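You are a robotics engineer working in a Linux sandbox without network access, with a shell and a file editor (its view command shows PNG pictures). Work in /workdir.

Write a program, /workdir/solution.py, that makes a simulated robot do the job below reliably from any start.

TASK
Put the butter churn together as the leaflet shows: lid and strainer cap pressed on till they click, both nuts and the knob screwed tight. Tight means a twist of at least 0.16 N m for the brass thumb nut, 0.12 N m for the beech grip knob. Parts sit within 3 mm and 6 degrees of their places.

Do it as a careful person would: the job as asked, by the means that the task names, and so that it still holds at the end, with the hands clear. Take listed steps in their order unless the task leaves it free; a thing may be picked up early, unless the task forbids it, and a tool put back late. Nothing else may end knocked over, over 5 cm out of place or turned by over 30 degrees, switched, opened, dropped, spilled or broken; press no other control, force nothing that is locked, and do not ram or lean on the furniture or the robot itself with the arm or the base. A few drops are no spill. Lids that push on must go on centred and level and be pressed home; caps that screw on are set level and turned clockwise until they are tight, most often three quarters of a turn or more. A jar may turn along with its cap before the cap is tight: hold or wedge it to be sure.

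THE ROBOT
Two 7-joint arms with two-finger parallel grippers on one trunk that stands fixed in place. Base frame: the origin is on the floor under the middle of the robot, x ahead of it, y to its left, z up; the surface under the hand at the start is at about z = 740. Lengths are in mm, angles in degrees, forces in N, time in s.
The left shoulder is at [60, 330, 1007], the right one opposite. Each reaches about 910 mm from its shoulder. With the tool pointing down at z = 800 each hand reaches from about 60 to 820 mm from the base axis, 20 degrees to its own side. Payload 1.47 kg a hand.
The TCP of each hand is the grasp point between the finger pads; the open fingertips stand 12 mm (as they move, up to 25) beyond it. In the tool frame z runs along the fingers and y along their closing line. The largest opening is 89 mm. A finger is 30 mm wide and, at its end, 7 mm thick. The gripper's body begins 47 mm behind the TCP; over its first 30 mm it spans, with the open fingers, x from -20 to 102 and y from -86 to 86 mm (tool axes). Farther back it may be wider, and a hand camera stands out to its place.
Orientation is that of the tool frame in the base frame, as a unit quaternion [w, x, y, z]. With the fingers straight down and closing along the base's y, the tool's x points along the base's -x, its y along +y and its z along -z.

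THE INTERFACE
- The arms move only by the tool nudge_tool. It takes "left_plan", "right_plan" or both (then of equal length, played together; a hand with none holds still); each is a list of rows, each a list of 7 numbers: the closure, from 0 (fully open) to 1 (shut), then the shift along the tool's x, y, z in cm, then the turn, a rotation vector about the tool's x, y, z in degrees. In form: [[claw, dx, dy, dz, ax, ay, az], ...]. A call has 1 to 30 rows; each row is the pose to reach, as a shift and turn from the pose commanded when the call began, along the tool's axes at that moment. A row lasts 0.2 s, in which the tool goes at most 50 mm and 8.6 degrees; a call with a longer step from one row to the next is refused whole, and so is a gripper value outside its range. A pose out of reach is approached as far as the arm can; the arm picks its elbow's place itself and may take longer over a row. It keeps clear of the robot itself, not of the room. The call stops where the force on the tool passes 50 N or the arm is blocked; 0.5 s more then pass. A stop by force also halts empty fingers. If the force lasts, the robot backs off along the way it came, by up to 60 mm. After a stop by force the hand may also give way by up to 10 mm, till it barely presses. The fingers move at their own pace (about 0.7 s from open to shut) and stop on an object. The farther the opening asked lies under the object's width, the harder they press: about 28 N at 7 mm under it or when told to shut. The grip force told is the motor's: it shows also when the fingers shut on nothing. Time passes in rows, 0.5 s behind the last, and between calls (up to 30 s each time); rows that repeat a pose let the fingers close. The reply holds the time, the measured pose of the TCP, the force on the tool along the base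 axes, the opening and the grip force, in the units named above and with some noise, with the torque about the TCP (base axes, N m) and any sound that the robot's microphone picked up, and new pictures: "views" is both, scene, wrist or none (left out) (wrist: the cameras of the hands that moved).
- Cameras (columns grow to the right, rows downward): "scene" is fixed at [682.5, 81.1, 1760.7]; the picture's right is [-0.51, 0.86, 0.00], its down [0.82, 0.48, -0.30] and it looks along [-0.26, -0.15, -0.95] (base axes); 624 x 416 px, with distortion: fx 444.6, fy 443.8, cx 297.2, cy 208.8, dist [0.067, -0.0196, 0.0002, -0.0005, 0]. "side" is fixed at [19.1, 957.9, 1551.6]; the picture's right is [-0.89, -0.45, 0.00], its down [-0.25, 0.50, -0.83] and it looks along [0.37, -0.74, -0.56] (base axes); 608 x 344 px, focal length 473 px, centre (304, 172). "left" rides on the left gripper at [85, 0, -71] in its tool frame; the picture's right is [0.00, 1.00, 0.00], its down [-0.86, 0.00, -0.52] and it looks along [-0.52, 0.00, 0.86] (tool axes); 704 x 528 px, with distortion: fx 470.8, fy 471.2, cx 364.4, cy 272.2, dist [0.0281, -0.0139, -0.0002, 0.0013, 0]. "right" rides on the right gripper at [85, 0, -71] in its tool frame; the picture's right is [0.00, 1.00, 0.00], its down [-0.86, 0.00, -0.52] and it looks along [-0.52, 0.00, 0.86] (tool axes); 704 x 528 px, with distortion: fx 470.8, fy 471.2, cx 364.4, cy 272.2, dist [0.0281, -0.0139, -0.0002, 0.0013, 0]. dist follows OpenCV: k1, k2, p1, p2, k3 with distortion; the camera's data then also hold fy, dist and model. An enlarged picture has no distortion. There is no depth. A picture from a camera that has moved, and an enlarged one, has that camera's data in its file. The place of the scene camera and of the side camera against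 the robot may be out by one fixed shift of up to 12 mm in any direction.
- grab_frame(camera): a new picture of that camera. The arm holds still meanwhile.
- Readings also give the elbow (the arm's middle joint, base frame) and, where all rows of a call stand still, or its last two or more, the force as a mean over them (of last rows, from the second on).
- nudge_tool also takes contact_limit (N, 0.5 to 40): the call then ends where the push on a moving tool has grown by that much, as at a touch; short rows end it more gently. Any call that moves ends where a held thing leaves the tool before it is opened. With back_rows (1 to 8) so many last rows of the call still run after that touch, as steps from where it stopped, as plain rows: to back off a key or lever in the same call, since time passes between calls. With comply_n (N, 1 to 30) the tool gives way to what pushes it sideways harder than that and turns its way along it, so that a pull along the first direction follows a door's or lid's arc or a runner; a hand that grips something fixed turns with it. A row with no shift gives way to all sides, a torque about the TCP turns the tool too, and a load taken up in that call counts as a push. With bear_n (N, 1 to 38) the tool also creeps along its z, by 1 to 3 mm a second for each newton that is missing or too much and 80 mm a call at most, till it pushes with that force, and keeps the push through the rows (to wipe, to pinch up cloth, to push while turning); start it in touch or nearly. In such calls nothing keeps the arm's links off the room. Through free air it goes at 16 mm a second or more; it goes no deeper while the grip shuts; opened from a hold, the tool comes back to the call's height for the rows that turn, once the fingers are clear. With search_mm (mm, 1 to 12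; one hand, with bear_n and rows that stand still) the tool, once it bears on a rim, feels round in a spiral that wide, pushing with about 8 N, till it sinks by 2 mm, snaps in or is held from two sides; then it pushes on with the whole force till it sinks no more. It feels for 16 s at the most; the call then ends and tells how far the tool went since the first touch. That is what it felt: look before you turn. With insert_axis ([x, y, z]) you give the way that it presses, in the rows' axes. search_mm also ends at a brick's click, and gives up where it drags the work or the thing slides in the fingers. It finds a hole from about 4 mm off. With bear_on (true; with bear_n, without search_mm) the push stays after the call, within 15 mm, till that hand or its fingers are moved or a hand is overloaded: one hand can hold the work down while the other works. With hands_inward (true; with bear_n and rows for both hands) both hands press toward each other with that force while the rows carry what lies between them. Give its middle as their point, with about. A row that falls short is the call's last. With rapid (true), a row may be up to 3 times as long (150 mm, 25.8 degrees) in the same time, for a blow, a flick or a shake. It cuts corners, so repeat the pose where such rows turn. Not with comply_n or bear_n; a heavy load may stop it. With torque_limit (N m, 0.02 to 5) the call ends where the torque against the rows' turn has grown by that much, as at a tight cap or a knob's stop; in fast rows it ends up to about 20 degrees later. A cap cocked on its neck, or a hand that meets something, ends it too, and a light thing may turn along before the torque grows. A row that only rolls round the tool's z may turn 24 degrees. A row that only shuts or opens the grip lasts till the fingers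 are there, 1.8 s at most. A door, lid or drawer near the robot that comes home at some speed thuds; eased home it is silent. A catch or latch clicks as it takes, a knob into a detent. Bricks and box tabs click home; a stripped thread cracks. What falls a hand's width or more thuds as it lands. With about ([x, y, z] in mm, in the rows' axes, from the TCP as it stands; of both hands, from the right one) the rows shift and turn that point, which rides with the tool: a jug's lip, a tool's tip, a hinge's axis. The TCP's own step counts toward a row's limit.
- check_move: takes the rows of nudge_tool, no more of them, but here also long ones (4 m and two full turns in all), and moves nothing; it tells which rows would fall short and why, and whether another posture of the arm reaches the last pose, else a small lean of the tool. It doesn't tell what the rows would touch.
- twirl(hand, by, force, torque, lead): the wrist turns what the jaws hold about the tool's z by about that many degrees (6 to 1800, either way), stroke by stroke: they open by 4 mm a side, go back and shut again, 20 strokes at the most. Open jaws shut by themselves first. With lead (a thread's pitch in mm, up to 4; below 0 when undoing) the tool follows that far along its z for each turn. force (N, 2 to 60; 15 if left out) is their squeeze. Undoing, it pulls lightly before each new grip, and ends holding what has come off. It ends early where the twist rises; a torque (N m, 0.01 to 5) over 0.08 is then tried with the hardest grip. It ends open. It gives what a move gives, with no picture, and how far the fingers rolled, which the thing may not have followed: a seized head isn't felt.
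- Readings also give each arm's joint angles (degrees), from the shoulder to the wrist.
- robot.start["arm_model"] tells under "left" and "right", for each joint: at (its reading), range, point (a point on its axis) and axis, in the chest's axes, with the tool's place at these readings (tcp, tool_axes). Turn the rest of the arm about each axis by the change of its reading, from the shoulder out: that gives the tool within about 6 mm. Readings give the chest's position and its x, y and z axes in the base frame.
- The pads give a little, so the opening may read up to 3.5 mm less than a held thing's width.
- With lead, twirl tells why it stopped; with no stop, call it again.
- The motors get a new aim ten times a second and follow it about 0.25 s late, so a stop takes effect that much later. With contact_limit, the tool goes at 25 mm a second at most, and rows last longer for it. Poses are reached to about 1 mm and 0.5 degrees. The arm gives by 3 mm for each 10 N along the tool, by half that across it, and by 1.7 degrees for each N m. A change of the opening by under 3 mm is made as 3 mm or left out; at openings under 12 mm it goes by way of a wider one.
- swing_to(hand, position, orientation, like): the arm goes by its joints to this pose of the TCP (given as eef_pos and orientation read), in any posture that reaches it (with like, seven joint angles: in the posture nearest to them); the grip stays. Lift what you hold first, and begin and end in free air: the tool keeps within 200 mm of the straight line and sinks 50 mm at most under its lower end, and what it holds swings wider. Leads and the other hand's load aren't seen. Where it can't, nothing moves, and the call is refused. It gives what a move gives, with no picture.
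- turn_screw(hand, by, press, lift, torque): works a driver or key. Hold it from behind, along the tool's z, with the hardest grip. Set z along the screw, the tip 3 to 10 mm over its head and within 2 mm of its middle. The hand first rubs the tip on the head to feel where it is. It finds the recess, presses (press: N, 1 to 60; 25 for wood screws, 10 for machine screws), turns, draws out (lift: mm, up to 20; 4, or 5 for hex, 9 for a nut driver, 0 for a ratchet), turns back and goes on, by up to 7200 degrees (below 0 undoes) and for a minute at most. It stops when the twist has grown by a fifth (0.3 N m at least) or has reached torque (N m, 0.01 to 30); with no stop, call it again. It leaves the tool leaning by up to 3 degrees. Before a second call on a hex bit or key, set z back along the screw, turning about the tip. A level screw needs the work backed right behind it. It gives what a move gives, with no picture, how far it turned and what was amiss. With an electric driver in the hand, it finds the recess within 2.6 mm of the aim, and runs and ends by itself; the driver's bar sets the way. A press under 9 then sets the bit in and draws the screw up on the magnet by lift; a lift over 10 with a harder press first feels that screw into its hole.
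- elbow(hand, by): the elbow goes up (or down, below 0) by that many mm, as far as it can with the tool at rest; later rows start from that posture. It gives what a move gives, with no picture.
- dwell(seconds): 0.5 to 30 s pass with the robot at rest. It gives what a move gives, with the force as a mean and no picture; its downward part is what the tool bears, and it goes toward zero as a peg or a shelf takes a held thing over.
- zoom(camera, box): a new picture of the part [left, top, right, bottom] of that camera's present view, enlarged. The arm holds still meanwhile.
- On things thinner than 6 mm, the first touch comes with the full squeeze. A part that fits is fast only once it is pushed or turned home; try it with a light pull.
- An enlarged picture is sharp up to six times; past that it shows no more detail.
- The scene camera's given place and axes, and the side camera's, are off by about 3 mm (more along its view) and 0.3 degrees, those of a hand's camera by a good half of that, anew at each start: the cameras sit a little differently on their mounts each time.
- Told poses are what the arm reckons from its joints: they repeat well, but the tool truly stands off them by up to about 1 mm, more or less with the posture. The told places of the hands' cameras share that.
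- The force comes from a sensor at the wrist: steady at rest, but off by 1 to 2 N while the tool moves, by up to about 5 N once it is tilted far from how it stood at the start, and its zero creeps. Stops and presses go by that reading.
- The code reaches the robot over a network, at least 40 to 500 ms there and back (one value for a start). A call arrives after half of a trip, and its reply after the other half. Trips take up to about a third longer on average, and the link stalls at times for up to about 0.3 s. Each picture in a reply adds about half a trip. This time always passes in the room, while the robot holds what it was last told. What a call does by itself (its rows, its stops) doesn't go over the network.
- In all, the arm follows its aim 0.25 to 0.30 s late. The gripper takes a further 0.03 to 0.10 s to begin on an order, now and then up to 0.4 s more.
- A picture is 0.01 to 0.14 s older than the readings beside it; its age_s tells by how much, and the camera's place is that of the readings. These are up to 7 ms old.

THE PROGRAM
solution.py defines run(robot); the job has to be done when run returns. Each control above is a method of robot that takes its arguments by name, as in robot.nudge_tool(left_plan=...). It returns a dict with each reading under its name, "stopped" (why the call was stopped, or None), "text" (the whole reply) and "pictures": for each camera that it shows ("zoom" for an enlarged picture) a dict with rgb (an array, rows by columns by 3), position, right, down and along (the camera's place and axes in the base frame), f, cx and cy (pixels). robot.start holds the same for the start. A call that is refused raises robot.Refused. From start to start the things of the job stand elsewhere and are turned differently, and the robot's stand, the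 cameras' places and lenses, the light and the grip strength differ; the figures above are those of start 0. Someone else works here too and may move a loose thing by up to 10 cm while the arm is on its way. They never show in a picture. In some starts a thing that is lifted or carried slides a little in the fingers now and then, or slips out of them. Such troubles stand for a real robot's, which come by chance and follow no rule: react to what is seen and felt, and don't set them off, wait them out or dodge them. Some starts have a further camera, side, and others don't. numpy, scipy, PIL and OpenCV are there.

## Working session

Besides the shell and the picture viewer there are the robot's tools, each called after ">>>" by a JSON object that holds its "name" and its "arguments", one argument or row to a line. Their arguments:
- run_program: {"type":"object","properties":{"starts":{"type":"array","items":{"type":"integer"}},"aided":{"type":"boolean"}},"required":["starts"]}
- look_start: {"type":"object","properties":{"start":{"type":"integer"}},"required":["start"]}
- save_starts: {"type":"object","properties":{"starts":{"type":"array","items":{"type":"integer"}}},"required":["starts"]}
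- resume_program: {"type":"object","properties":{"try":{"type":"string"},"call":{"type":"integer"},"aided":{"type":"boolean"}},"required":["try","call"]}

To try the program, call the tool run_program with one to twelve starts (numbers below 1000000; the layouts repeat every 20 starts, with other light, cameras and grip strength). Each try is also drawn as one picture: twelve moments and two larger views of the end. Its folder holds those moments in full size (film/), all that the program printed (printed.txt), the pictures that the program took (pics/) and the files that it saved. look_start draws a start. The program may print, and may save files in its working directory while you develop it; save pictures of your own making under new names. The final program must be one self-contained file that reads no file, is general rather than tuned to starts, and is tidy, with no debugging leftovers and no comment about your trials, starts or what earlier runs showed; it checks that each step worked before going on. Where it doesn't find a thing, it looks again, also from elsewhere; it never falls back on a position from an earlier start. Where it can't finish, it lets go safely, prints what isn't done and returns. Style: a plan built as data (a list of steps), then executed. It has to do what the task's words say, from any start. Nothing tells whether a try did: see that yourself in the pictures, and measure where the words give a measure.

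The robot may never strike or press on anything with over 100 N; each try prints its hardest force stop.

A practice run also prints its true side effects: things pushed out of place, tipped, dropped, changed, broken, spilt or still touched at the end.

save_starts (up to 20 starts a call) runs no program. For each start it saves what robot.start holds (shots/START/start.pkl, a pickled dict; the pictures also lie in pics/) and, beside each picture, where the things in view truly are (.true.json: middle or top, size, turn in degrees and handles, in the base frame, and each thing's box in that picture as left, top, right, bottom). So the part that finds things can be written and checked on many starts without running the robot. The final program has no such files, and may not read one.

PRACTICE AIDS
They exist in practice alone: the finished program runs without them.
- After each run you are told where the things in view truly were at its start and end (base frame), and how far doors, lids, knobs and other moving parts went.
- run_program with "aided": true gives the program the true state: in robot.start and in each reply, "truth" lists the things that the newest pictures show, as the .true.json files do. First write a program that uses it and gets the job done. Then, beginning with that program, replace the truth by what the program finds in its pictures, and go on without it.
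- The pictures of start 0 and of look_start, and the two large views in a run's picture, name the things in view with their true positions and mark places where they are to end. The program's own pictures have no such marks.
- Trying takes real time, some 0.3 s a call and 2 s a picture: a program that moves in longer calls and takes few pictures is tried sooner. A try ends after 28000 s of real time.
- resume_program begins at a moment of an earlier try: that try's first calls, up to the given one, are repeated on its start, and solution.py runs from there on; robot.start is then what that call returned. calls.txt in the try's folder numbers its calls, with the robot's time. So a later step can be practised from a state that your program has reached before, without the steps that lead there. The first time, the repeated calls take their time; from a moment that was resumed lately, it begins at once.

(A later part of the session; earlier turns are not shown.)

View /tmp/m.png

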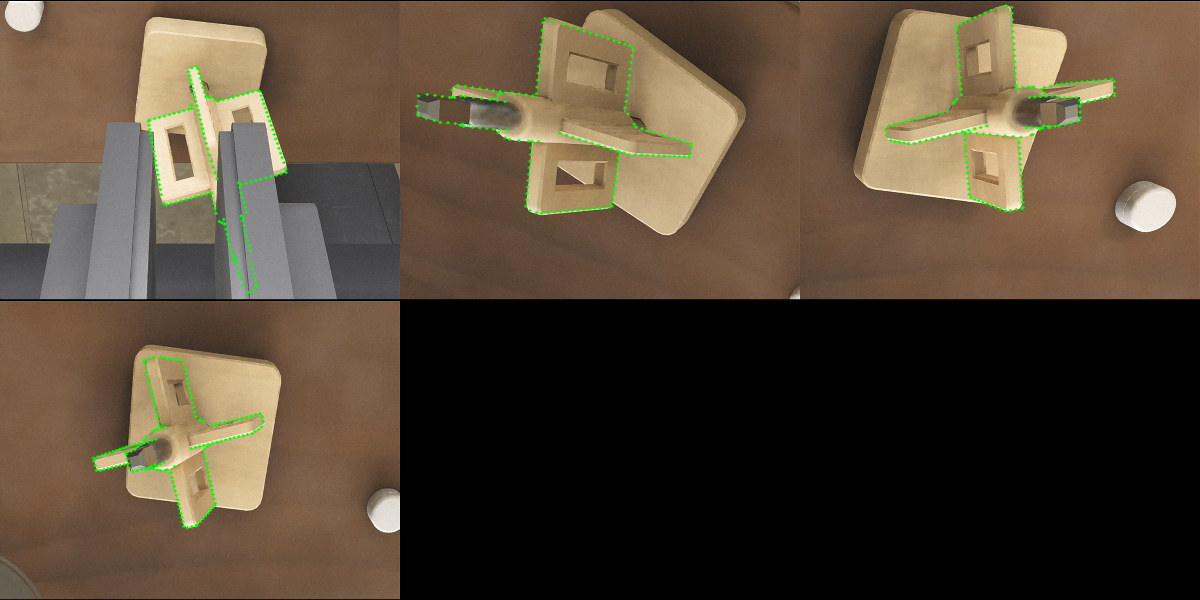

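```bash
cd /workdir; wc -l src/*; ls
```

```text
   58 src/a_head.py
  111 src/b_shape.py
   84 src/c_models.py
  201 src/d_vision.py
  269 src/e_hand.py
  359 src/f_parts.py
  472 src/g_job.py
  116 src/z_dev.py
 1670 total
__pycache__
ba.json
ba.py
ba_run.py
build.sh
dev.py
ed.py
exp21.py
lg
lib0.py
lr
mont.py
pics
pk.py
proto0.py
runs
shots
solution.py
src
src_v1
src_v2
src_v3
src_v4
start0
t2.py
tab.py
tr
vt.py
```

```bash
cd /workdir; cat src/a_head* src/b_shape* src/c_models*
```

```text
"""Puts the butter churn together in the order of its leaflet.

Parts are found by fitting their outlines to the pictures of the hand cameras. Lengths are
in mm and angles in degrees. A pose is a 4 x 4 matrix; a part's own frame has its origin in
the middle of its foot and z up.
"""
import math
from dataclasses import dataclass
from itertools import product

import cv2
import numpy as np
from scipy.spatial import ConvexHull
from scipy.spatial.transform import Rotation

# ---------------------------------------------------------------- poses


def turned(axis, angle):
    pose = np.eye(4)
    pose[:3, :3] = Rotation.from_euler(axis, angle, degrees=True).as_matrix()
    return pose


def frame(x=0.0, y=0.0, z=0.0, yaw=0.0):
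    pose = turned('z', yaw)
    pose[:3, 3] = x, y, z
    return pose


def apply(pose, points):
    return np.asarray(points, float) @ pose[:3, :3].T + pose[:3, 3]


def yaw_of(pose):
    return math.degrees(math.atan2(pose[1, 0], pose[0, 0]))


def heading_of(pose):
    """Where the top of a tilted thing points to; for a level thing, its yaw."""
    return math.degrees(math.atan2(pose[1, 2], pose[0, 2])) if abs(pose[2, 2]) < 0.9 else yaw_of(pose)


def tilt_of(pose):
    return math.degrees(math.atan2(norm(pose[:2, 2]), pose[2, 2]))


def turn_of(pose):
    return Rotation.from_matrix(pose[:3, :3]).as_rotvec(degrees=True)


def wrap(angle, period=360.0):
    return (angle + period / 2) % period - period / 2


inverse = np.linalg.inv
norm = np.linalg.norm

# ---------------------------------------------------------------- shapes


def circle(radius, z, at=(0, 0), sides=48):
    angles = np.arange(sides) * 2 * math.pi / sides
    radius *= 2 / (1 + math.cos(math.pi / sides))
    return np.stack([at[0] + radius * np.cos(angles), at[1] + radius * np.sin(angles),
                     np.full(sides, float(z))], axis=1)


def lathe(*profile, at=(0, 0), sides=32):
    """The corners of a round solid, from (radius, z) pairs."""
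    return np.vstack([circle(radius, z, at, sides) for radius, z in profile])


def rectangle(xs, ys, z):
    return np.array([(xs[0], ys[0], z), (xs[1], ys[0], z), (xs[1], ys[1], z), (xs[0], ys[1], z)], float)


def block(xs, ys, zs):
    return np.vstack([rectangle(xs, ys, z) for z in zs])


def square(side, z):
    return rectangle((-side / 2, side / 2), (-side / 2, side / 2), z)


def teeth(zs, first=0):
    """The corners of each of the pinion's twelve teeth."""
    tooth = [(x, y, z) for z in zs for x, y in ((9.6, -1.62), (12.45, -0.87), (12.45, 0.87), (9.6, 1.62))]
    return [apply(turned('z', angle), tooth) for angle in np.arange(first, 360, 30)]


class Shape:
    """Convex solids, seen by their silhouettes, and closed lines drawn on them.

    Cores only hide what lies behind them. The shape looks the same after a turn by period
    about its z (0: after any turn). It is recognised where that share of its outline shows.
    """

    def __init__(self, solids=(), lines=(), cores=(), period=0, share=0.5, clear=False):
        self.period, self.share, self.clear = period, share, clear
        self.pieces = [*solids, *cores]
        planes, self.firsts, ends, faces, owners = [], [], [], [], []
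        for index, corners in enumerate(self.pieces):
            hull = ConvexHull(corners)
            own, face = np.unique(hull.equations.round(5), axis=0, return_inverse=True)
            face = face.ravel() + sum(map(len, planes))
            self.firsts.append(face.min())
            planes.append(own)
            for facet, neighbours in enumerate(hull.neighbors if index < len(solids) else ()):
                for opposite, other in enumerate(neighbours):
                    if face[facet] < face[other]:
                        ends.append(corners[np.delete(hull.simplices[facet], opposite)])
                        faces.append((face[facet], face[other]))
                        owners.append(index)
        for line in lines:
            line = line + (0, 0, 0.1)
            ends += list(np.stack([line, np.roll(line, 1, axis=0)], axis=1))
            faces += [(0, 0)] * len(line)
            owners += [-1] * len(line)
        self.planes = np.vstack(planes)
        self.ends, self.faces, self.owners = np.array(ends), np.array(faces), np.array(owners)
        self.corners = np.vstack([*self.pieces, *lines])
        self.middle = np.array([0, 0, (self.corners[:, 2].min() + self.corners[:, 2].max()) / 2])

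    def distance(self, pose, points, floor=-math.inf):
        """How near the nearest of the points comes, at the least, to the pieces that rise over the floor."""
        heights = apply(inverse(pose), points) @ self.planes[:, :3].T + self.planes[:, 3]
        rising = [apply(pose, corners)[:, 2].max() > floor for corners in self.pieces]
        return np.maximum.reduceat(heights, self.firsts, axis=1)[:, rising].min(initial=math.inf)

    def radius(self, pose):
        """How far the shape spreads from the plumb line through its middle."""
        return norm(((self.corners - self.middle) @ pose[:2, :3].T), axis=1).max()

    def period_at(self, pose):
        """After which turn about the plumb line the shape looks the same."""
        return self.period if abs(pose[2, 2]) > 0.97 else 360

    def hides(self, eye, points, owners=None):
        """Which points lie behind the shape, as seen from the eye (all in its own frame)."""
        if self.clear or not len(points):
            return np.zeros(len(points), bool)
        slope = (points - eye) @ self.planes[:, :3].T
        along = -(self.planes[:, :3] @ eye + self.planes[:, 3]) / np.where(slope == 0, 1e-9, slope)
        enter = np.maximum.reduceat(np.where(slope < 0, along, -np.inf), self.firsts, axis=1)
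        leave = np.minimum.reduceat(np.where(slope < 0, np.inf, along), self.firsts, axis=1)
        hit = (enter < leave + 1e-4) & (enter < 1 + 1e-4) & (leave > 0)
        if owners is not None:
            hit &= np.arange(len(self.firsts)) != owners[:, None]
        return hit.any(axis=1)

    def outline(self, pose, view, count, others=()):
        """Points spread evenly over the visible edges, and the edges' directions there."""
        eye = apply(inverse(pose), view.eye)
        front = self.planes[:, :3] @ eye + self.planes[:, 3] > 0
        shown = (front[self.faces[:, 0]] != front[self.faces[:, 1]]) | (self.owners < 0)
        start, run = self.ends[shown, 0], self.ends[shown, 1] - self.ends[shown, 0]
        length = norm(np.cross(run, start - eye), axis=1) / ((start - eye) ** 2).sum(axis=1)
        marks = (np.arange(count) + 0.5) / count * length.sum()
        edge = np.searchsorted(length.cumsum(), marks)
        points = start[edge] + run[edge] * (1 - (length.cumsum()[edge] - marks) / length[edge])[:, None]
        seen = ~self.hides(eye, points, self.owners[shown][edge])
        points, run = apply(pose, points[seen]), run[edge][seen] @ pose[:3, :3].T
        for shape, place in others:
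            back = inverse(place)
            seen = ~shape.hides(apply(back, view.eye), apply(back, points))
            points, run = points[seen], run[seen]
        return points, run / norm(run, axis=1)[:, None]


STUDS = ((53.1, -24), (53.1, 24))
KNOB_STUD = (-34, 12)
STRAINER = (-14.1, -35.2)

JAR = Shape(
    [lathe((57.7, 5), (57.7, 112), sides=48)],
    [circle(50.4, 138.2), circle(48, 141.6), circle(54.9, 5.9), circle(10.8, 27.2), circle(5.1, 27.2)],
    [lathe((57.7, 112), (50.4, 142))],
    share=0.2, clear=True)
DASHER = Shape(
    [block((-37.5, 37.5), (-3, 3), (26.5, 92.7)), block((-3, 3), (-37.5, 37.5), (26.5, 92.7)),
     lathe((8.5, 24.6), (8.5, 114), (7.5, 115)), lathe((5, 115), (5, 142.6)),
     np.vstack([square(7.07, 142.6), square(7.07, 160.3), square(3.9, 163.5)])],
    period=90, share=0.3)
LID = Shape(
    [lathe((53, 0), (53, 14.8), (52, 15.8), sides=64), lathe((13.1, 15.8), (13.1, 19.5)),
     lathe((7.65, 15.8), (7.65, 24), (6.85, 24.8), at=STRAINER),
     lathe((3, 15.8), (3, 28), (2.3, 29), at=KNOB_STUD, sides=16),
     block((40.2, 66), (6.4, 35.2), (59.3, 70.4)), block((40.2, 66), (-35.2, -6.4), (59.3, 70.4)),
     np.vstack([rectangle((40.2, 66), (-35.2, 35.2), 59.3), rectangle((40.2, 66), (-11, 11), 40.2)]),
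     *[lathe((3, 70.4), (3, 90.7), (2.3, 91.7), at=stud, sides=16) for stud in STUDS]],
    [circle(5.2, 19.5)],
    [block((37, 54), (-12, 12), (15.8, 40.2))],
    period=360, share=0.35)
WASHER = Shape([lathe((11.52, 0.85), (11.52, 2.76), (10.8, 3.05))], [circle(6.25, 3.05), circle(5.54, 2.3)])
PINION = Shape([], [np.vstack(teeth([15.8])), square(7.8, 15.8)], [lathe((8.5, 0), (8.5, 15.8))], period=90)
WHEEL = Shape(
    [lathe((40.07, 4.4), (40.07, 9.2), sides=64), lathe((9, 9.2), (9, 24), (7, 26)),
     lathe((5, 26), (5, 54.5)), lathe((6.5, 54.5), (9, 57.4), (9, 66.2)),
     np.vstack([block((0, 0), (-8.2, 8.2), (60.1, 64.3)), block((52, 52), (-7.1, 7.1), (60.1, 64.3))]),
     lathe((7.1, 60.1), (6.9, 65.6), (11.4, 93), (11.3, 100.4), (11, 107.4), at=(52, 0))],
    [circle(30.8, 9.2)],
    period=360, share=0.4)
BAR = Shape(
    [block((-13, 13), (-35, 35), (0.7, 10)), lathe((6, 10), (6, 17.3), (4.2, 19.2))],
    [circle(3.65, 10, (0, -24), 24), circle(3.65, 10, (0, 24), 24)],
    period=180)
NUT = Shape([], [circle(10.5, 17.3), circle(3.32, 17.3, sides=24)],
            [lathe((8.3, 0), (8.3, 5)), lathe((11.2, 5), (11.2, 16))])
CAP = Shape([lathe((11.53, 0), (11.53, 14.8), (11.25, 15.7))])
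KNOB = Shape([lathe((9.24, 21), (14.95, 35.8), (14.95, 47.6), (13.6, 50.5), (6, 55)), lathe((9, 0), (9.2, 21))])
LYING_PINIONS = [Shape(teeth([0, 15.8], first), cores=[lathe((9.9, 0), (9.9, 15.8))]) for first in (0, 7.5, 15, 22.5)]
LYING_NUT = Shape([lathe((7.8, 0), (8.3, 0.5), (8.3, 5)), lathe((10.5, 5), (11.3, 6), (11.3, 16.3), (10.5, 17.2))])
UPTURNED_NUT = Shape([], [circle(7.8, -0.2), circle(3.9, -0.2, sides=24), circle(10.6, 4.8)], NUT.pieces)
OPEN_CAP = Shape(CAP.pieces, [circle(8.1, -0.2)])
BLOCK = Shape([block((-39.7, 39.7), (-39.7, 39.7), (0.5, 25.7))], period=90, share=0.4)
REST = Shape([block((-24.8, 24.8), (-19.8, 19.8), (0.5, 5.7)), block((-3.8, 3.8), (-19.8, 19.8), (5.7, 13.7))],
             period=180, share=0.4)
LEAFLET = Shape([np.vstack([rectangle((-210, 210), (-96, 96), 0), rectangle((-210, 210), (30, 32), 265)])],
                [rectangle((-210, 210), (-96, -96), 0)], period=360, share=0.2)
FROM_AFAR = {PINION: NUT, **dict.fromkeys(LYING_PINIONS, CAP)}


def tip_reach(opening):
    """How far the fingertips stand beyond the TCP."""
    return float(np.interp(opening, [8, 16, 26, 36, 50, 70, 88.8], [25, 25.1, 24.9, 24.2, 22.7, 18.5, 12.2]))


def finger_shape(opening):
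    """Both fingers at this opening, in the tool's frame."""
    tip, solids, cores = tip_reach(opening) + 0.4, [], []
    for side in (-1, 1):
        face, plate, back = (side * (opening / 2 + depth) for depth in (-0.26, 3.17, 9.1))
        solids.append(np.vstack([block((-13.6, 13.6), (plate, back), (tip - 32, tip)),
                                 block((-13.45, 13.45), (face, face), (tip - 32, tip - 2.55))]))
        cores += [block((-14, 14), (plate, back + 3 * side), (tip - 32, tip - 11.5)),
                  block((-15, 15), (face - side, back + 12 * side), (tip - 70, tip - 31))]
    return Shape(solids, cores=cores, period=360, share=0.5)


def hand_points(opening, hollow=False):
    """Points that fill the room which the hand needs; if hollow, not the gap between its fingers."""
    tip, points = tip_reach(opening), []
    for xs, across, zs, step in (((-14, 14), opening / 2 + 12, (tip - 40, tip), 6),
                                 ((-20, 20), opening / 2 + 24, (-36, tip - 40), 10), ((-22, 22), 65, (-200, -36), 14),
                                 ((20, 102), 26, (-200, -48), 14), ((-48, 48), 48, (-200, -80), 14)):
        marks = [np.linspace(low, high, math.ceil((high - low) / step) + 1)
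                 for low, high in (xs, (-across, across), zs)]
        points.append(np.stack(np.meshgrid(*marks), axis=-1).reshape(-1, 3))
    if hollow:
        points[0] = points[0][np.abs(points[0][:, 1]) > opening / 2 - 1]
    return np.vstack(points)
```

```bash
cd /workdir; cat src/d_vision* src/e_hand*
```

```text
# ---------------------------------------------------------------- vision


class View:
    """A picture without distortion, as a field of edges.

    Each pixel holds the squared colour gradient as a complex number, so that an edge counts
    the same whichever of its sides is the brighter.
    """

    COLOURS = np.array([[0.33, 0.33, 0.33], [1.2, -1.2, 0], [0, 1.2, -1.2]], np.float32)

    def __init__(self, picture):
        self.eye = np.array(picture['position'], float)
        axes = np.array([picture['right'], picture['down'], picture['along']], float)
        self.focal = picture['f']
        lens = np.array([[self.focal, 0, picture['cx']],
                         [0, picture.get('fy') or self.focal, picture['cy']], [0, 0, 1]])
        self.matrix = lens @ axes
        rgb = np.asarray(picture['rgb'], np.float32)
        if picture.get('dist') is not None:
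            maps = cv2.initUndistortRectifyMap(lens, np.array(picture['dist'], float), None, lens,
                                               rgb.shape[1::-1], cv2.CV_32FC1)
            rgb = cv2.remap(rgb, *maps, cv2.INTER_LINEAR, borderMode=cv2.BORDER_REPLICATE)
        self.rgb = rgb
        self.size = np.array(rgb.shape[1::-1])
        self.colours = np.log(rgb + 25) @ self.COLOURS.T
        self.fields = {}

    def mask(self, things, floor):
        """0 where these things are seen to rise over the floor, else 1."""
        mask = np.ones(self.size[::-1], np.float32)
        for corners in (apply(pose, piece) for shape, pose in things for piece in shape.pieces):
            if corners[:, 2].max() > floor:
                hull = cv2.convexHull(self.project(corners).clip(-1e4, 1e4).astype(np.int32))
                cv2.fillConvexPoly(mask, hull, 0)
                cv2.polylines(mask, [hull], True, 0, 7)
        return mask

    def field(self, blur):
        """The edges at this blur (px), and the level at which one stands out from the grain."""
        blur = round(max(blur, 0.8), 1)
        if blur not in self.fields:
            soft = cv2.GaussianBlur(self.colours, (0, 0), blur)
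            gradient = cv2.Sobel(soft, -1, 1, 0) + 1j * cv2.Sobel(soft, -1, 0, 1)
            edges = ((gradient * blur / 3.2) ** 2).sum(axis=2).astype(np.complex64)
            self.fields[blur] = edges, 6 * np.median(np.abs(edges)) + 0.04 ** 2
        return self.fields[blur]

    def project(self, points):
        image = (np.asarray(points) - self.eye) @ self.matrix.T
        return image[..., :2] / np.maximum(image[..., 2:], 1.0)

    def scale(self, point):
        """Pixels for each mm at this point."""
        return self.focal / ((point - self.eye) @ self.matrix[2])

    def shows(self, pixels, border=3):
        return ((pixels > border) & (pixels < self.size - 1 - border)).all(axis=-1)

    def edge_points(self, shape, pose, count, others):
        """The shape's outline in the picture: points, their pixels and the normals there."""
        points, runs = shape.outline(pose, self, count, others)
        pixels = self.project(points)
        runs = self.project(points + 0.1 * runs) - pixels
        return points, pixels, runs[:, ::-1] * (1, -1) / (norm(runs, axis=1)[:, None] + 1e-9)

    def extent(self, shape, pose, others=()):
        """A measure for the length of the outline that is to be seen."""
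        pixels = self.edge_points(shape, pose, 2000, others)[1]
        return len(np.unique(pixels[self.shows(pixels)] // 4, axis=0)) + 1

    def match(self, pixels, normals, reach, scale):
        """For each pixel the signed way to the likeliest edge along its normal, and its strength."""
        edges, grain = self.field(min(2.5, max(0.2 * scale, reach / 10)))
        steps = np.arange(-math.ceil(2 * reach) - 1, math.ceil(2 * reach) + 2)
        probes = (pixels[:, None] + steps[:, None] * normals[:, None]).astype(np.float32)
        found = cv2.remap(edges.view(np.float32).reshape(*edges.shape, 2), probes, None, cv2.INTER_LINEAR)
        found = found[..., 0] + 1j * found[..., 1]
        across = (found * (normals[:, :1] - 1j * normals[:, 1:]) ** 2).real
        before, here, after = across[:, :-2], across[:, 1:-1], across[:, 2:]
        peak = (here > before) & (here >= after) & (here > 0)
        ways = steps[1:-1] + 0.5 * (after - before) / np.where(peak, 2 * here - before - after, np.inf)
        strength = peak * here / (np.abs(found[:, 1:-1]) + grain)
        best = (strength * np.abs(here) ** 0.15 * np.exp(-0.5 * (ways / reach) ** 2)).argmax(axis=1)
        rows = np.arange(len(pixels))
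        return ways[rows, best], strength[rows, best]


def moved(pose, pivot, change):
    """The pose after a shift (mm) and a turn (degrees) in the pivot's frame."""
    step = np.eye(4)
    step[:3, :3] = Rotation.from_rotvec(change[3:], degrees=True).as_matrix()
    step[:3, 3] = change[:3]
    return pivot @ step @ inverse(pivot) @ pose


def fit(shape, pose, views, slack, others=(), pivot=None, reach=2.5):
    """Moves the pose till the shape's outline lies on the pictures' edges.

    slack says how far it is expected to shift and turn along the six ways of the pivot's
    frame. Gives the pose and the share of the outline that was found there.
    """
    pivot = pose if pivot is None else pivot
    slack, change, score = np.array(slack, float), np.zeros(6), 0.0
    for reach in np.geomspace(reach, 0.3, 7):
        now = moved(pose, pivot, change)
        probes = [moved(pose, pivot, change + 0.01 * way) @ inverse(now) for way in np.diag(slack)]
        found, total = [], 0
        for view in views:
            points, pixels, normals = view.edge_points(shape, now, 500, others)
            total += len(points)
            inside = view.shows(pixels)
            if inside.sum() < 12:
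                continue
            points, pixels, normals = points[inside], pixels[inside], normals[inside]
            scale = view.scale(points.mean(axis=0))
            spread = max(reach * scale, 1.2)
            ways, strength = view.match(pixels, normals, spread, scale)
            slopes = [((view.project(apply(probe, points)) - pixels) * normals).sum(axis=1) * 100
                      for probe in probes]
            found.append(np.column_stack([np.transpose(slopes) / spread, ways / spread, strength]))
        if not found:
            return pose, 0.0
        found = np.vstack(found)
        slopes, misses, strength = found[:, :6], found[:, 6], found[:, 7]
        step, so_far = np.zeros(6), change / np.maximum(slack, 1e-9)
        for width in (1.5, 0.8, 0.5, 0.5):
            weight = 0.3 * strength / (1 + ((misses - slopes @ step) / width) ** 2) ** 2
            step = np.linalg.solve(slopes.T * weight @ slopes + np.eye(6), slopes.T * weight @ misses - so_far)
        change = change + step * slack
        score = (strength * np.exp(-0.5 * (misses - slopes @ step) ** 2)).sum() / max(len(found), 0.7 * total, 100)
    return moved(pose, pivot, change), float(score)


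def grid(*spans, step):
    """Shifts along three axes, up to the given span each."""
    marks = [np.arange(-(span // step), span // step + 1) * step for span in spans]
    return np.stack(np.meshgrid(*marks), axis=-1).reshape(-1, 3)


def search(shape, view, poses, shifts, step, others=(), keep=3, mask=1):
    """Tries each pose with each shift. Gives the few distinct ones that fit the edges best."""
    edges, grain = view.field(0.7 * step * view.scale(apply(poses[len(poses) // 2], shape.middle)))
    edges = np.pad(mask * edges / (np.abs(edges) + grain), 1)
    shifted = (shifts @ view.matrix.T).T.astype(np.float32)[:, :, None]
    hits = []
    for pose in poses:
        points, _, normals = view.edge_points(shape, pose, 120, others)
        if len(points) < 15:
            continue
        image = ((points - view.eye) @ view.matrix.T).T.astype(np.float32)[:, None] + shifted
        columns, rows = (np.clip(image[k] / np.maximum(image[2], 1) + 1.5, 0, view.size[k] + 1).astype(int)
                         for k in (0, 1))
        scores = (edges[rows, columns] @ (normals[:, 0] - 1j * normals[:, 1]) ** 2).real / len(points)
        hits += [(scores[k], pose, shifts[k]) for k in np.argsort(-scores)[:30]]
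    best, marks = [], shape.corners[::max(1, len(shape.corners) // 12)]
    for _, pose, shift in sorted(hits, key=lambda hit: -hit[0]):
        pose = frame(*shift) @ pose
        if all(norm(apply(pose, marks) - apply(other, marks), axis=1).max() > 3 * step for other in best):
            best.append(pose)
            if len(best) == keep:
                break
    return best


def scan(shape, view, poses, spans, keep, mask):
    """The likeliest of these poses, shifted by up to the spans (mm, level) and 45 mm more."""
    step = float(np.clip(shape.radius(poses[0]) / 10, 2, 5))
    half = step * round(45 / step)
    cells = grid(*spans, 0, step=2 * half)
    cells = cells[view.shows(view.project(cells + apply(poses[0], shape.middle)), -1.3 * half)]
    poses = [frame(*cell) @ pose for cell in cells for pose in poses]
    return search(shape, view, poses, grid(half, half, 0, step=step), step, (), keep, mask) if poses else []


def recognise(shape, views, guess, spans, turn, slack, others):
    """Seeks the shape within these spans (mm) and this turn about the plumb line of the guess.

    Gives the fits that were found. From some sides little shows how a thing is turned, so
    where only a small turn is expected, a fit without one counts for more.
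    """
    def refined(pose, reach):
        return fit(shape, pose, views, slack, others, frame(*apply(pose, shape.middle)), reach)

    radius, pivot = shape.radius(guess), frame(*apply(guess, shape.middle))
    step = float(np.clip(radius / 25, 0.6, 4))
    turn = min(turn, shape.period_at(guess) / 2)
    yaws = np.linspace(-turn, turn, 2 * math.ceil(math.radians(turn) * radius / (2 * step)) + 1)
    poses = [moved(guess, pivot, (0, 0, 0, 0, 0, yaw)) for yaw in yaws]
    fits = [refined(pose, 2 * step) for pose in search(shape, views[0], poses, grid(*spans, step=step), step, others)]
    if fits and 0 < turn < 10:
        best = max(fits, key=lambda found: found[1])[0]
        pose, score = refined(frame(*(best - guess)[:3, 3]) @ guess, 1.2)
        fits.append((pose, score + 0.05))
    return [*fits, refined(guess, 1.5)]


def best_fit(shape, fits):
    pose, score = max(fits, key=lambda found: found[1], default=(None, 0))
    return pose if score > shape.share else None
# ---------------------------------------------------------------- hands

DOWN = np.diag([-1.0, 1, -1, 1])
FULL_OPENING = 89.0
TABLE = 740.0
TRAVEL = 1085.0  # at this height of the TCP the hand and any load pass over everything
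ROLL_LIMIT = 150.0
AXES = 'right', 'down', 'along'
ARM_LENGTH, WRIST_BACK, WRIST_ASIDE = 638.0, 247.0, 76.0


class Trouble(Exception):
    """Something did not go as it should."""


def tool_pose(stance):
    """A stance is x, y, z of the TCP, the hand's yaw, and its lean about the closing line."""
    return frame(*stance[:4]) @ turned('y', stance[4]) @ DOWN


def stance_of(pose, near_yaw):
    yaw = near_yaw + wrap(math.degrees(math.atan2(-pose[0, 1], pose[1, 1])) - near_yaw)
    rest = frame(yaw=-yaw) @ pose @ DOWN
    return np.array([*pose[:3, 3], yaw, math.degrees(math.atan2(rest[0, 2], rest[2, 2]))])


def raised(stance, by):
    return stance + (0, 0, by, 0, 0)


def withdrawn(stance, by):
    return stance_of(tool_pose(stance) @ frame(z=-by), stance[3])


class Hand:
    def __init__(self, robot, side, readings):
        self.robot, self.side, self.readings = robot, side, readings
        self.outward = 1 if side == 'left' else -1
        self.easy_yaw = 160.0 * self.outward
        self.aim_opening(self.opening)
        self.drift, self.camera_fix = np.eye(4), np.eye(4)
        self.yaw_offset = yaw_of(self.pose @ DOWN) + self.roll
        self.mount = self.lens = self.lens_pose = None
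        self.load = self.grasp = self.grip = None
        self.held_width, self.carry_height = 0.0, TRAVEL
        self.clicks = 0

    # What the hand reads

    def reading(self, name):
        return np.array(self.readings[f'{self.side}_{name}'], float)

    @property
    def opening(self):
        return float(self.reading('gripper_width'))

    @property
    def roll(self):
        """The wrist's angle; it grows as the hand turns clockwise, seen from behind."""
        return -self.outward * self.reading('joint angles')[6]

    @property
    def contorted(self):
        """Whether the elbow has swung out or the wrist has flipped over."""
        joints = self.reading('joint angles')
        return abs(joints[2]) > 40 or joints[5] < 0

    @property
    def read_pose(self):
        pose = frame(*self.reading('eef_pos'))
        pose[:3, :3] = Rotation.from_quat(np.roll(self.reading('orientation'), -1)).as_matrix()
        return pose

    @property
    def pose(self):
        """The tool's pose as read, less the drift of that reading against the camera's place."""
        pose = self.read_pose
        pose[:3, :3] = self.drift[:3, :3] @ pose[:3, :3]
        pose[:3, 3] += self.drift[:3, 3]
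        return pose

    @property
    def stance(self):
        return stance_of(self.pose, self.yaw_offset - self.roll)

    @property
    def lost_load(self):
        return self.load is not None and self.opening < self.held_width / 2

    def reaches(self, stance):
        pose = tool_pose(stance)
        way = apply(pose, (0, 0, -WRIST_BACK)) - (60, 330 * self.outward, 1007)
        along, across = way @ pose[:3, 2], norm(np.cross(way, pose[:3, 2]))
        return math.hypot(along, across - WRIST_ASIDE) < ARM_LENGTH and abs(stance[3] - self.easy_yaw) < 165

    def over(self, stance):
        """The stance at the height for travel, or as near to that as the arm reaches."""
        height = self.carry_height if self.load else TRAVEL
        higher = (raised(stance, by) for by in np.arange(height - stance[2], 0, -5))
        return next(filter(self.reaches, higher), stance)

    # Moves

    def call(self, control, **arguments):
        try:
            reply = getattr(self.robot, control)(**arguments)
        except self.robot.Refused as refusal:
            raise Trouble(f'{control} was refused: {refusal}') from None
        self.readings.update(reply)
        self.clicks += any(line.startswith('heard') and ('snap' in line or 'click' in line)
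                           for line in reply['text'].splitlines())
        return reply

    def play(self, rows, **options):
        """Plays rows of shifts (mm) and turns. Gives why they were stopped, if they were."""
        plan = [[self.closure, *(float(v) / 10 for v in row[:3]), *map(float, row[3:])] for row in rows]
        stopped = self.call('nudge_tool', **{f'{self.side}_plan': plan}, **options)['stopped']
        if stopped and 'held thing' in stopped:
            if self.load:
                raise Trouble(f'the {self.load.name} slipped out of the fingers')
            return None
        return stopped

    def go(self, goal, pace=40.0, **options):
        """Goes straight to the stance, by pace mm a row. Gives why it was stopped, if it was."""
        way = goal - self.stance
        count = max(1, math.ceil(max(norm(way[:3]) / pace, norm(way[3:]) / 7.8)))
        path = np.linspace(goal - way, goal, count + 1)[1:]
        for leg in np.array_split(path, math.ceil(max(count / 28, norm(way[3:]) / 160))):
            askew = turn_of(inverse(self.pose) @ tool_pose(self.stance))
            if norm(askew) > 3:
                self.play([[0, 0, 0, *askew * share] for share in np.linspace(0, 1, 8)])
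            steps = inverse(self.pose) @ np.array([tool_pose(stance) for stance in (*leg, leg[-1], leg[-1])])
            stopped = self.play([[*step[:3, 3], *turn_of(step)] for step in steps], **options)
            if stopped:
                return stopped
            if np.abs(self.stance - leg[-1]).max() > 8:
                nearer = norm(goal - self.stance) < norm(way) - 5
                return self.go(goal, pace, **options) if nearer else 'the pose is out of reach'
        return None

    def move(self, goal, pace=40.0):
        stopped = self.go(goal, pace)
        if stopped:
            raise Trouble(f'the {self.side} hand was stopped: {stopped}')

    def touches(self, goal, pace=5.0, force=4):
        """Goes to the stance gently, and tells whether it met something on the way."""
        stopped = self.go(goal, pace, contact_limit=force)
        if stopped and 'reach' in stopped:
            raise Trouble(f'the {self.side} hand was stopped: {stopped}')
        return bool(stopped)

    def approach(self, goal):
        if self.touches(goal) and norm((self.stance - goal)[:3]) > 4:
            raise Trouble(f'something is in the way of the {self.side} hand')

    def back_off(self, distance):
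        """Draws the hand back along its fingers, or else up; the arm may still be pressing at first."""
        goal = withdrawn(self.stance, distance)
        if not self.reaches(goal):
            goal = raised(self.stance, distance)
        self.play([[0, 0, -4 * row, 0, 0, 0] for row in (1, 2, 3, 3)])
        self.move(goal, pace=12)

    def lift(self, by):
        """Lifts the load gently. If it is caught it is let go, lest it take something along."""
        part = self.load
        if self.touches(raised(self.stance, by), pace=10, force=9):
            self.release()
            part.lose()
            raise Trouble(f'the {part.name} is caught')

    def rise(self):
        top = self.over(self.stance)
        if top[2] - self.stance[2] > 60:
            if self.load:
                self.lift(30)
            else:
                self.move(raised(self.stance, 30), pace=10)
        if top[2] - self.stance[2] > 5:
            self.move(top)

    def travel(self, goal):
        """Goes to a stance in free air, over the top of everything."""
        if norm((goal - self.stance)[[0, 1, 3, 4]]) > 25:
            self.rise()
            if self.go(self.over(goal)):
                self.swing(self.over(goal))
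        self.move(goal)

    def look_out(self, lookout):
        self.travel(np.array(lookout) * (1, self.outward, 1, self.outward, 1))

    def swing(self, goal):
        """Goes to the stance by the arm's joints, ending with the elbow up and in."""
        orientation = np.roll(Rotation.from_matrix(tool_pose(goal)[:3, :3]).as_quat(), 1)
        like = [40, -20, -10, 115, 0, 85, self.outward * (goal[3] - self.yaw_offset)]
        self.call('swing_to', hand=self.side, position=goal[:3].tolist(), orientation=orientation.tolist(), like=like)

    def park(self):
        home = np.array([390, 340 * self.outward, TRAVEL, self.easy_yaw, 0])
        self.travel(home)
        if self.contorted:
            self.swing(home)

    def aim_opening(self, opening):
        """The fingers go to this opening during the next move."""
        self.closure = float(np.clip(1 - opening / FULL_OPENING, 0, 1))

    def set_opening(self, opening):
        self.aim_opening(opening)
        self.play([[0] * 6] * 2)

    def release(self):
        """Lets go, and draws the fingers back till they are well clear of the load."""
        depth = tip_reach(self.opening) - apply(self.grip, self.load.shape.corners)[:, 2].min()
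        self.load = None
        self.set_opening(self.opening + 9)
        self.back_off(depth + 30)

    def twist(self, angle, pace, **options):
        count = math.ceil(abs(angle) / pace)
        return self.play([[0] * 5 + [angle * (row + 1) / count] for row in range(count)], **options)

    # Pictures

    def view(self, picture):
        camera = frame(*picture['position'])
        camera[:3, :3] = Rotation.from_matrix(np.transpose([picture[axis] for axis in AXES])).as_matrix()
        if self.mount is None:
            self.mount = inverse(self.pose) @ camera
        tool, read = camera @ inverse(self.mount), self.read_pose
        self.drift = tool @ inverse(read)
        self.drift[:3, 3] = tool[:3, 3] - read[:3, 3]
        camera = tool @ self.camera_fix @ self.mount
        return View({**picture, **dict(zip(AXES, camera[:3, :3].T)), 'position': camera[:3, 3]})

    def overview(self):
        view = self.view(self.call('grab_frame', camera=self.side)['pictures'][self.side])
        self.lens, self.lens_pose = view, self.pose
        return view

    def close_up(self, shape, pose, margin):
        """An enlarged picture of the shape at this pose, and of margin mm around it."""
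        corners = apply(self.lens_pose @ inverse(self.pose) @ pose, shape.corners)
        pixels, size = self.lens.project(corners), self.lens.size
        margin *= abs(self.lens.scale(corners.mean(axis=0)))
        low, high = np.clip([pixels.min(axis=0) - margin, pixels.max(axis=0) + margin], 0, size)
        half = size / 2 * max(*(high - low) / size, 1 / 6)
        middle = np.clip((low + high) / 2, half, size - half)
        box = np.round([*(middle - half), *(middle + half)]).astype(int).tolist()
        return self.view(self.call('zoom', camera=self.side, box=box)['pictures']['zoom'])

    def in_the_way(self):
        """The fingers and what they hold, as they stand in the camera's view."""
        load = [(self.load.shape, self.pose @ self.grip)] if self.load else []
        return [(finger_shape(self.opening), self.pose), *load]

    def calibrate(self):
        """Finds how the camera truly sits on the hand, from where it sees the open fingers."""
        view, fingers = self.overview(), finger_shape(self.opening)
        guesses = search(fingers, view, [self.pose], grid(7, 7, 8, step=0.8), 0.8)
        seen = best_fit(fingers, [fit(fingers, guess, [view], (3, 3, 3, 0.2, 0.2, 0.2), reach=1.2)
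                                  for guess in guesses])
        if seen is not None:
            self.camera_fix = inverse(seen) @ self.pose @ self.camera_fix
        return seen is not None
```

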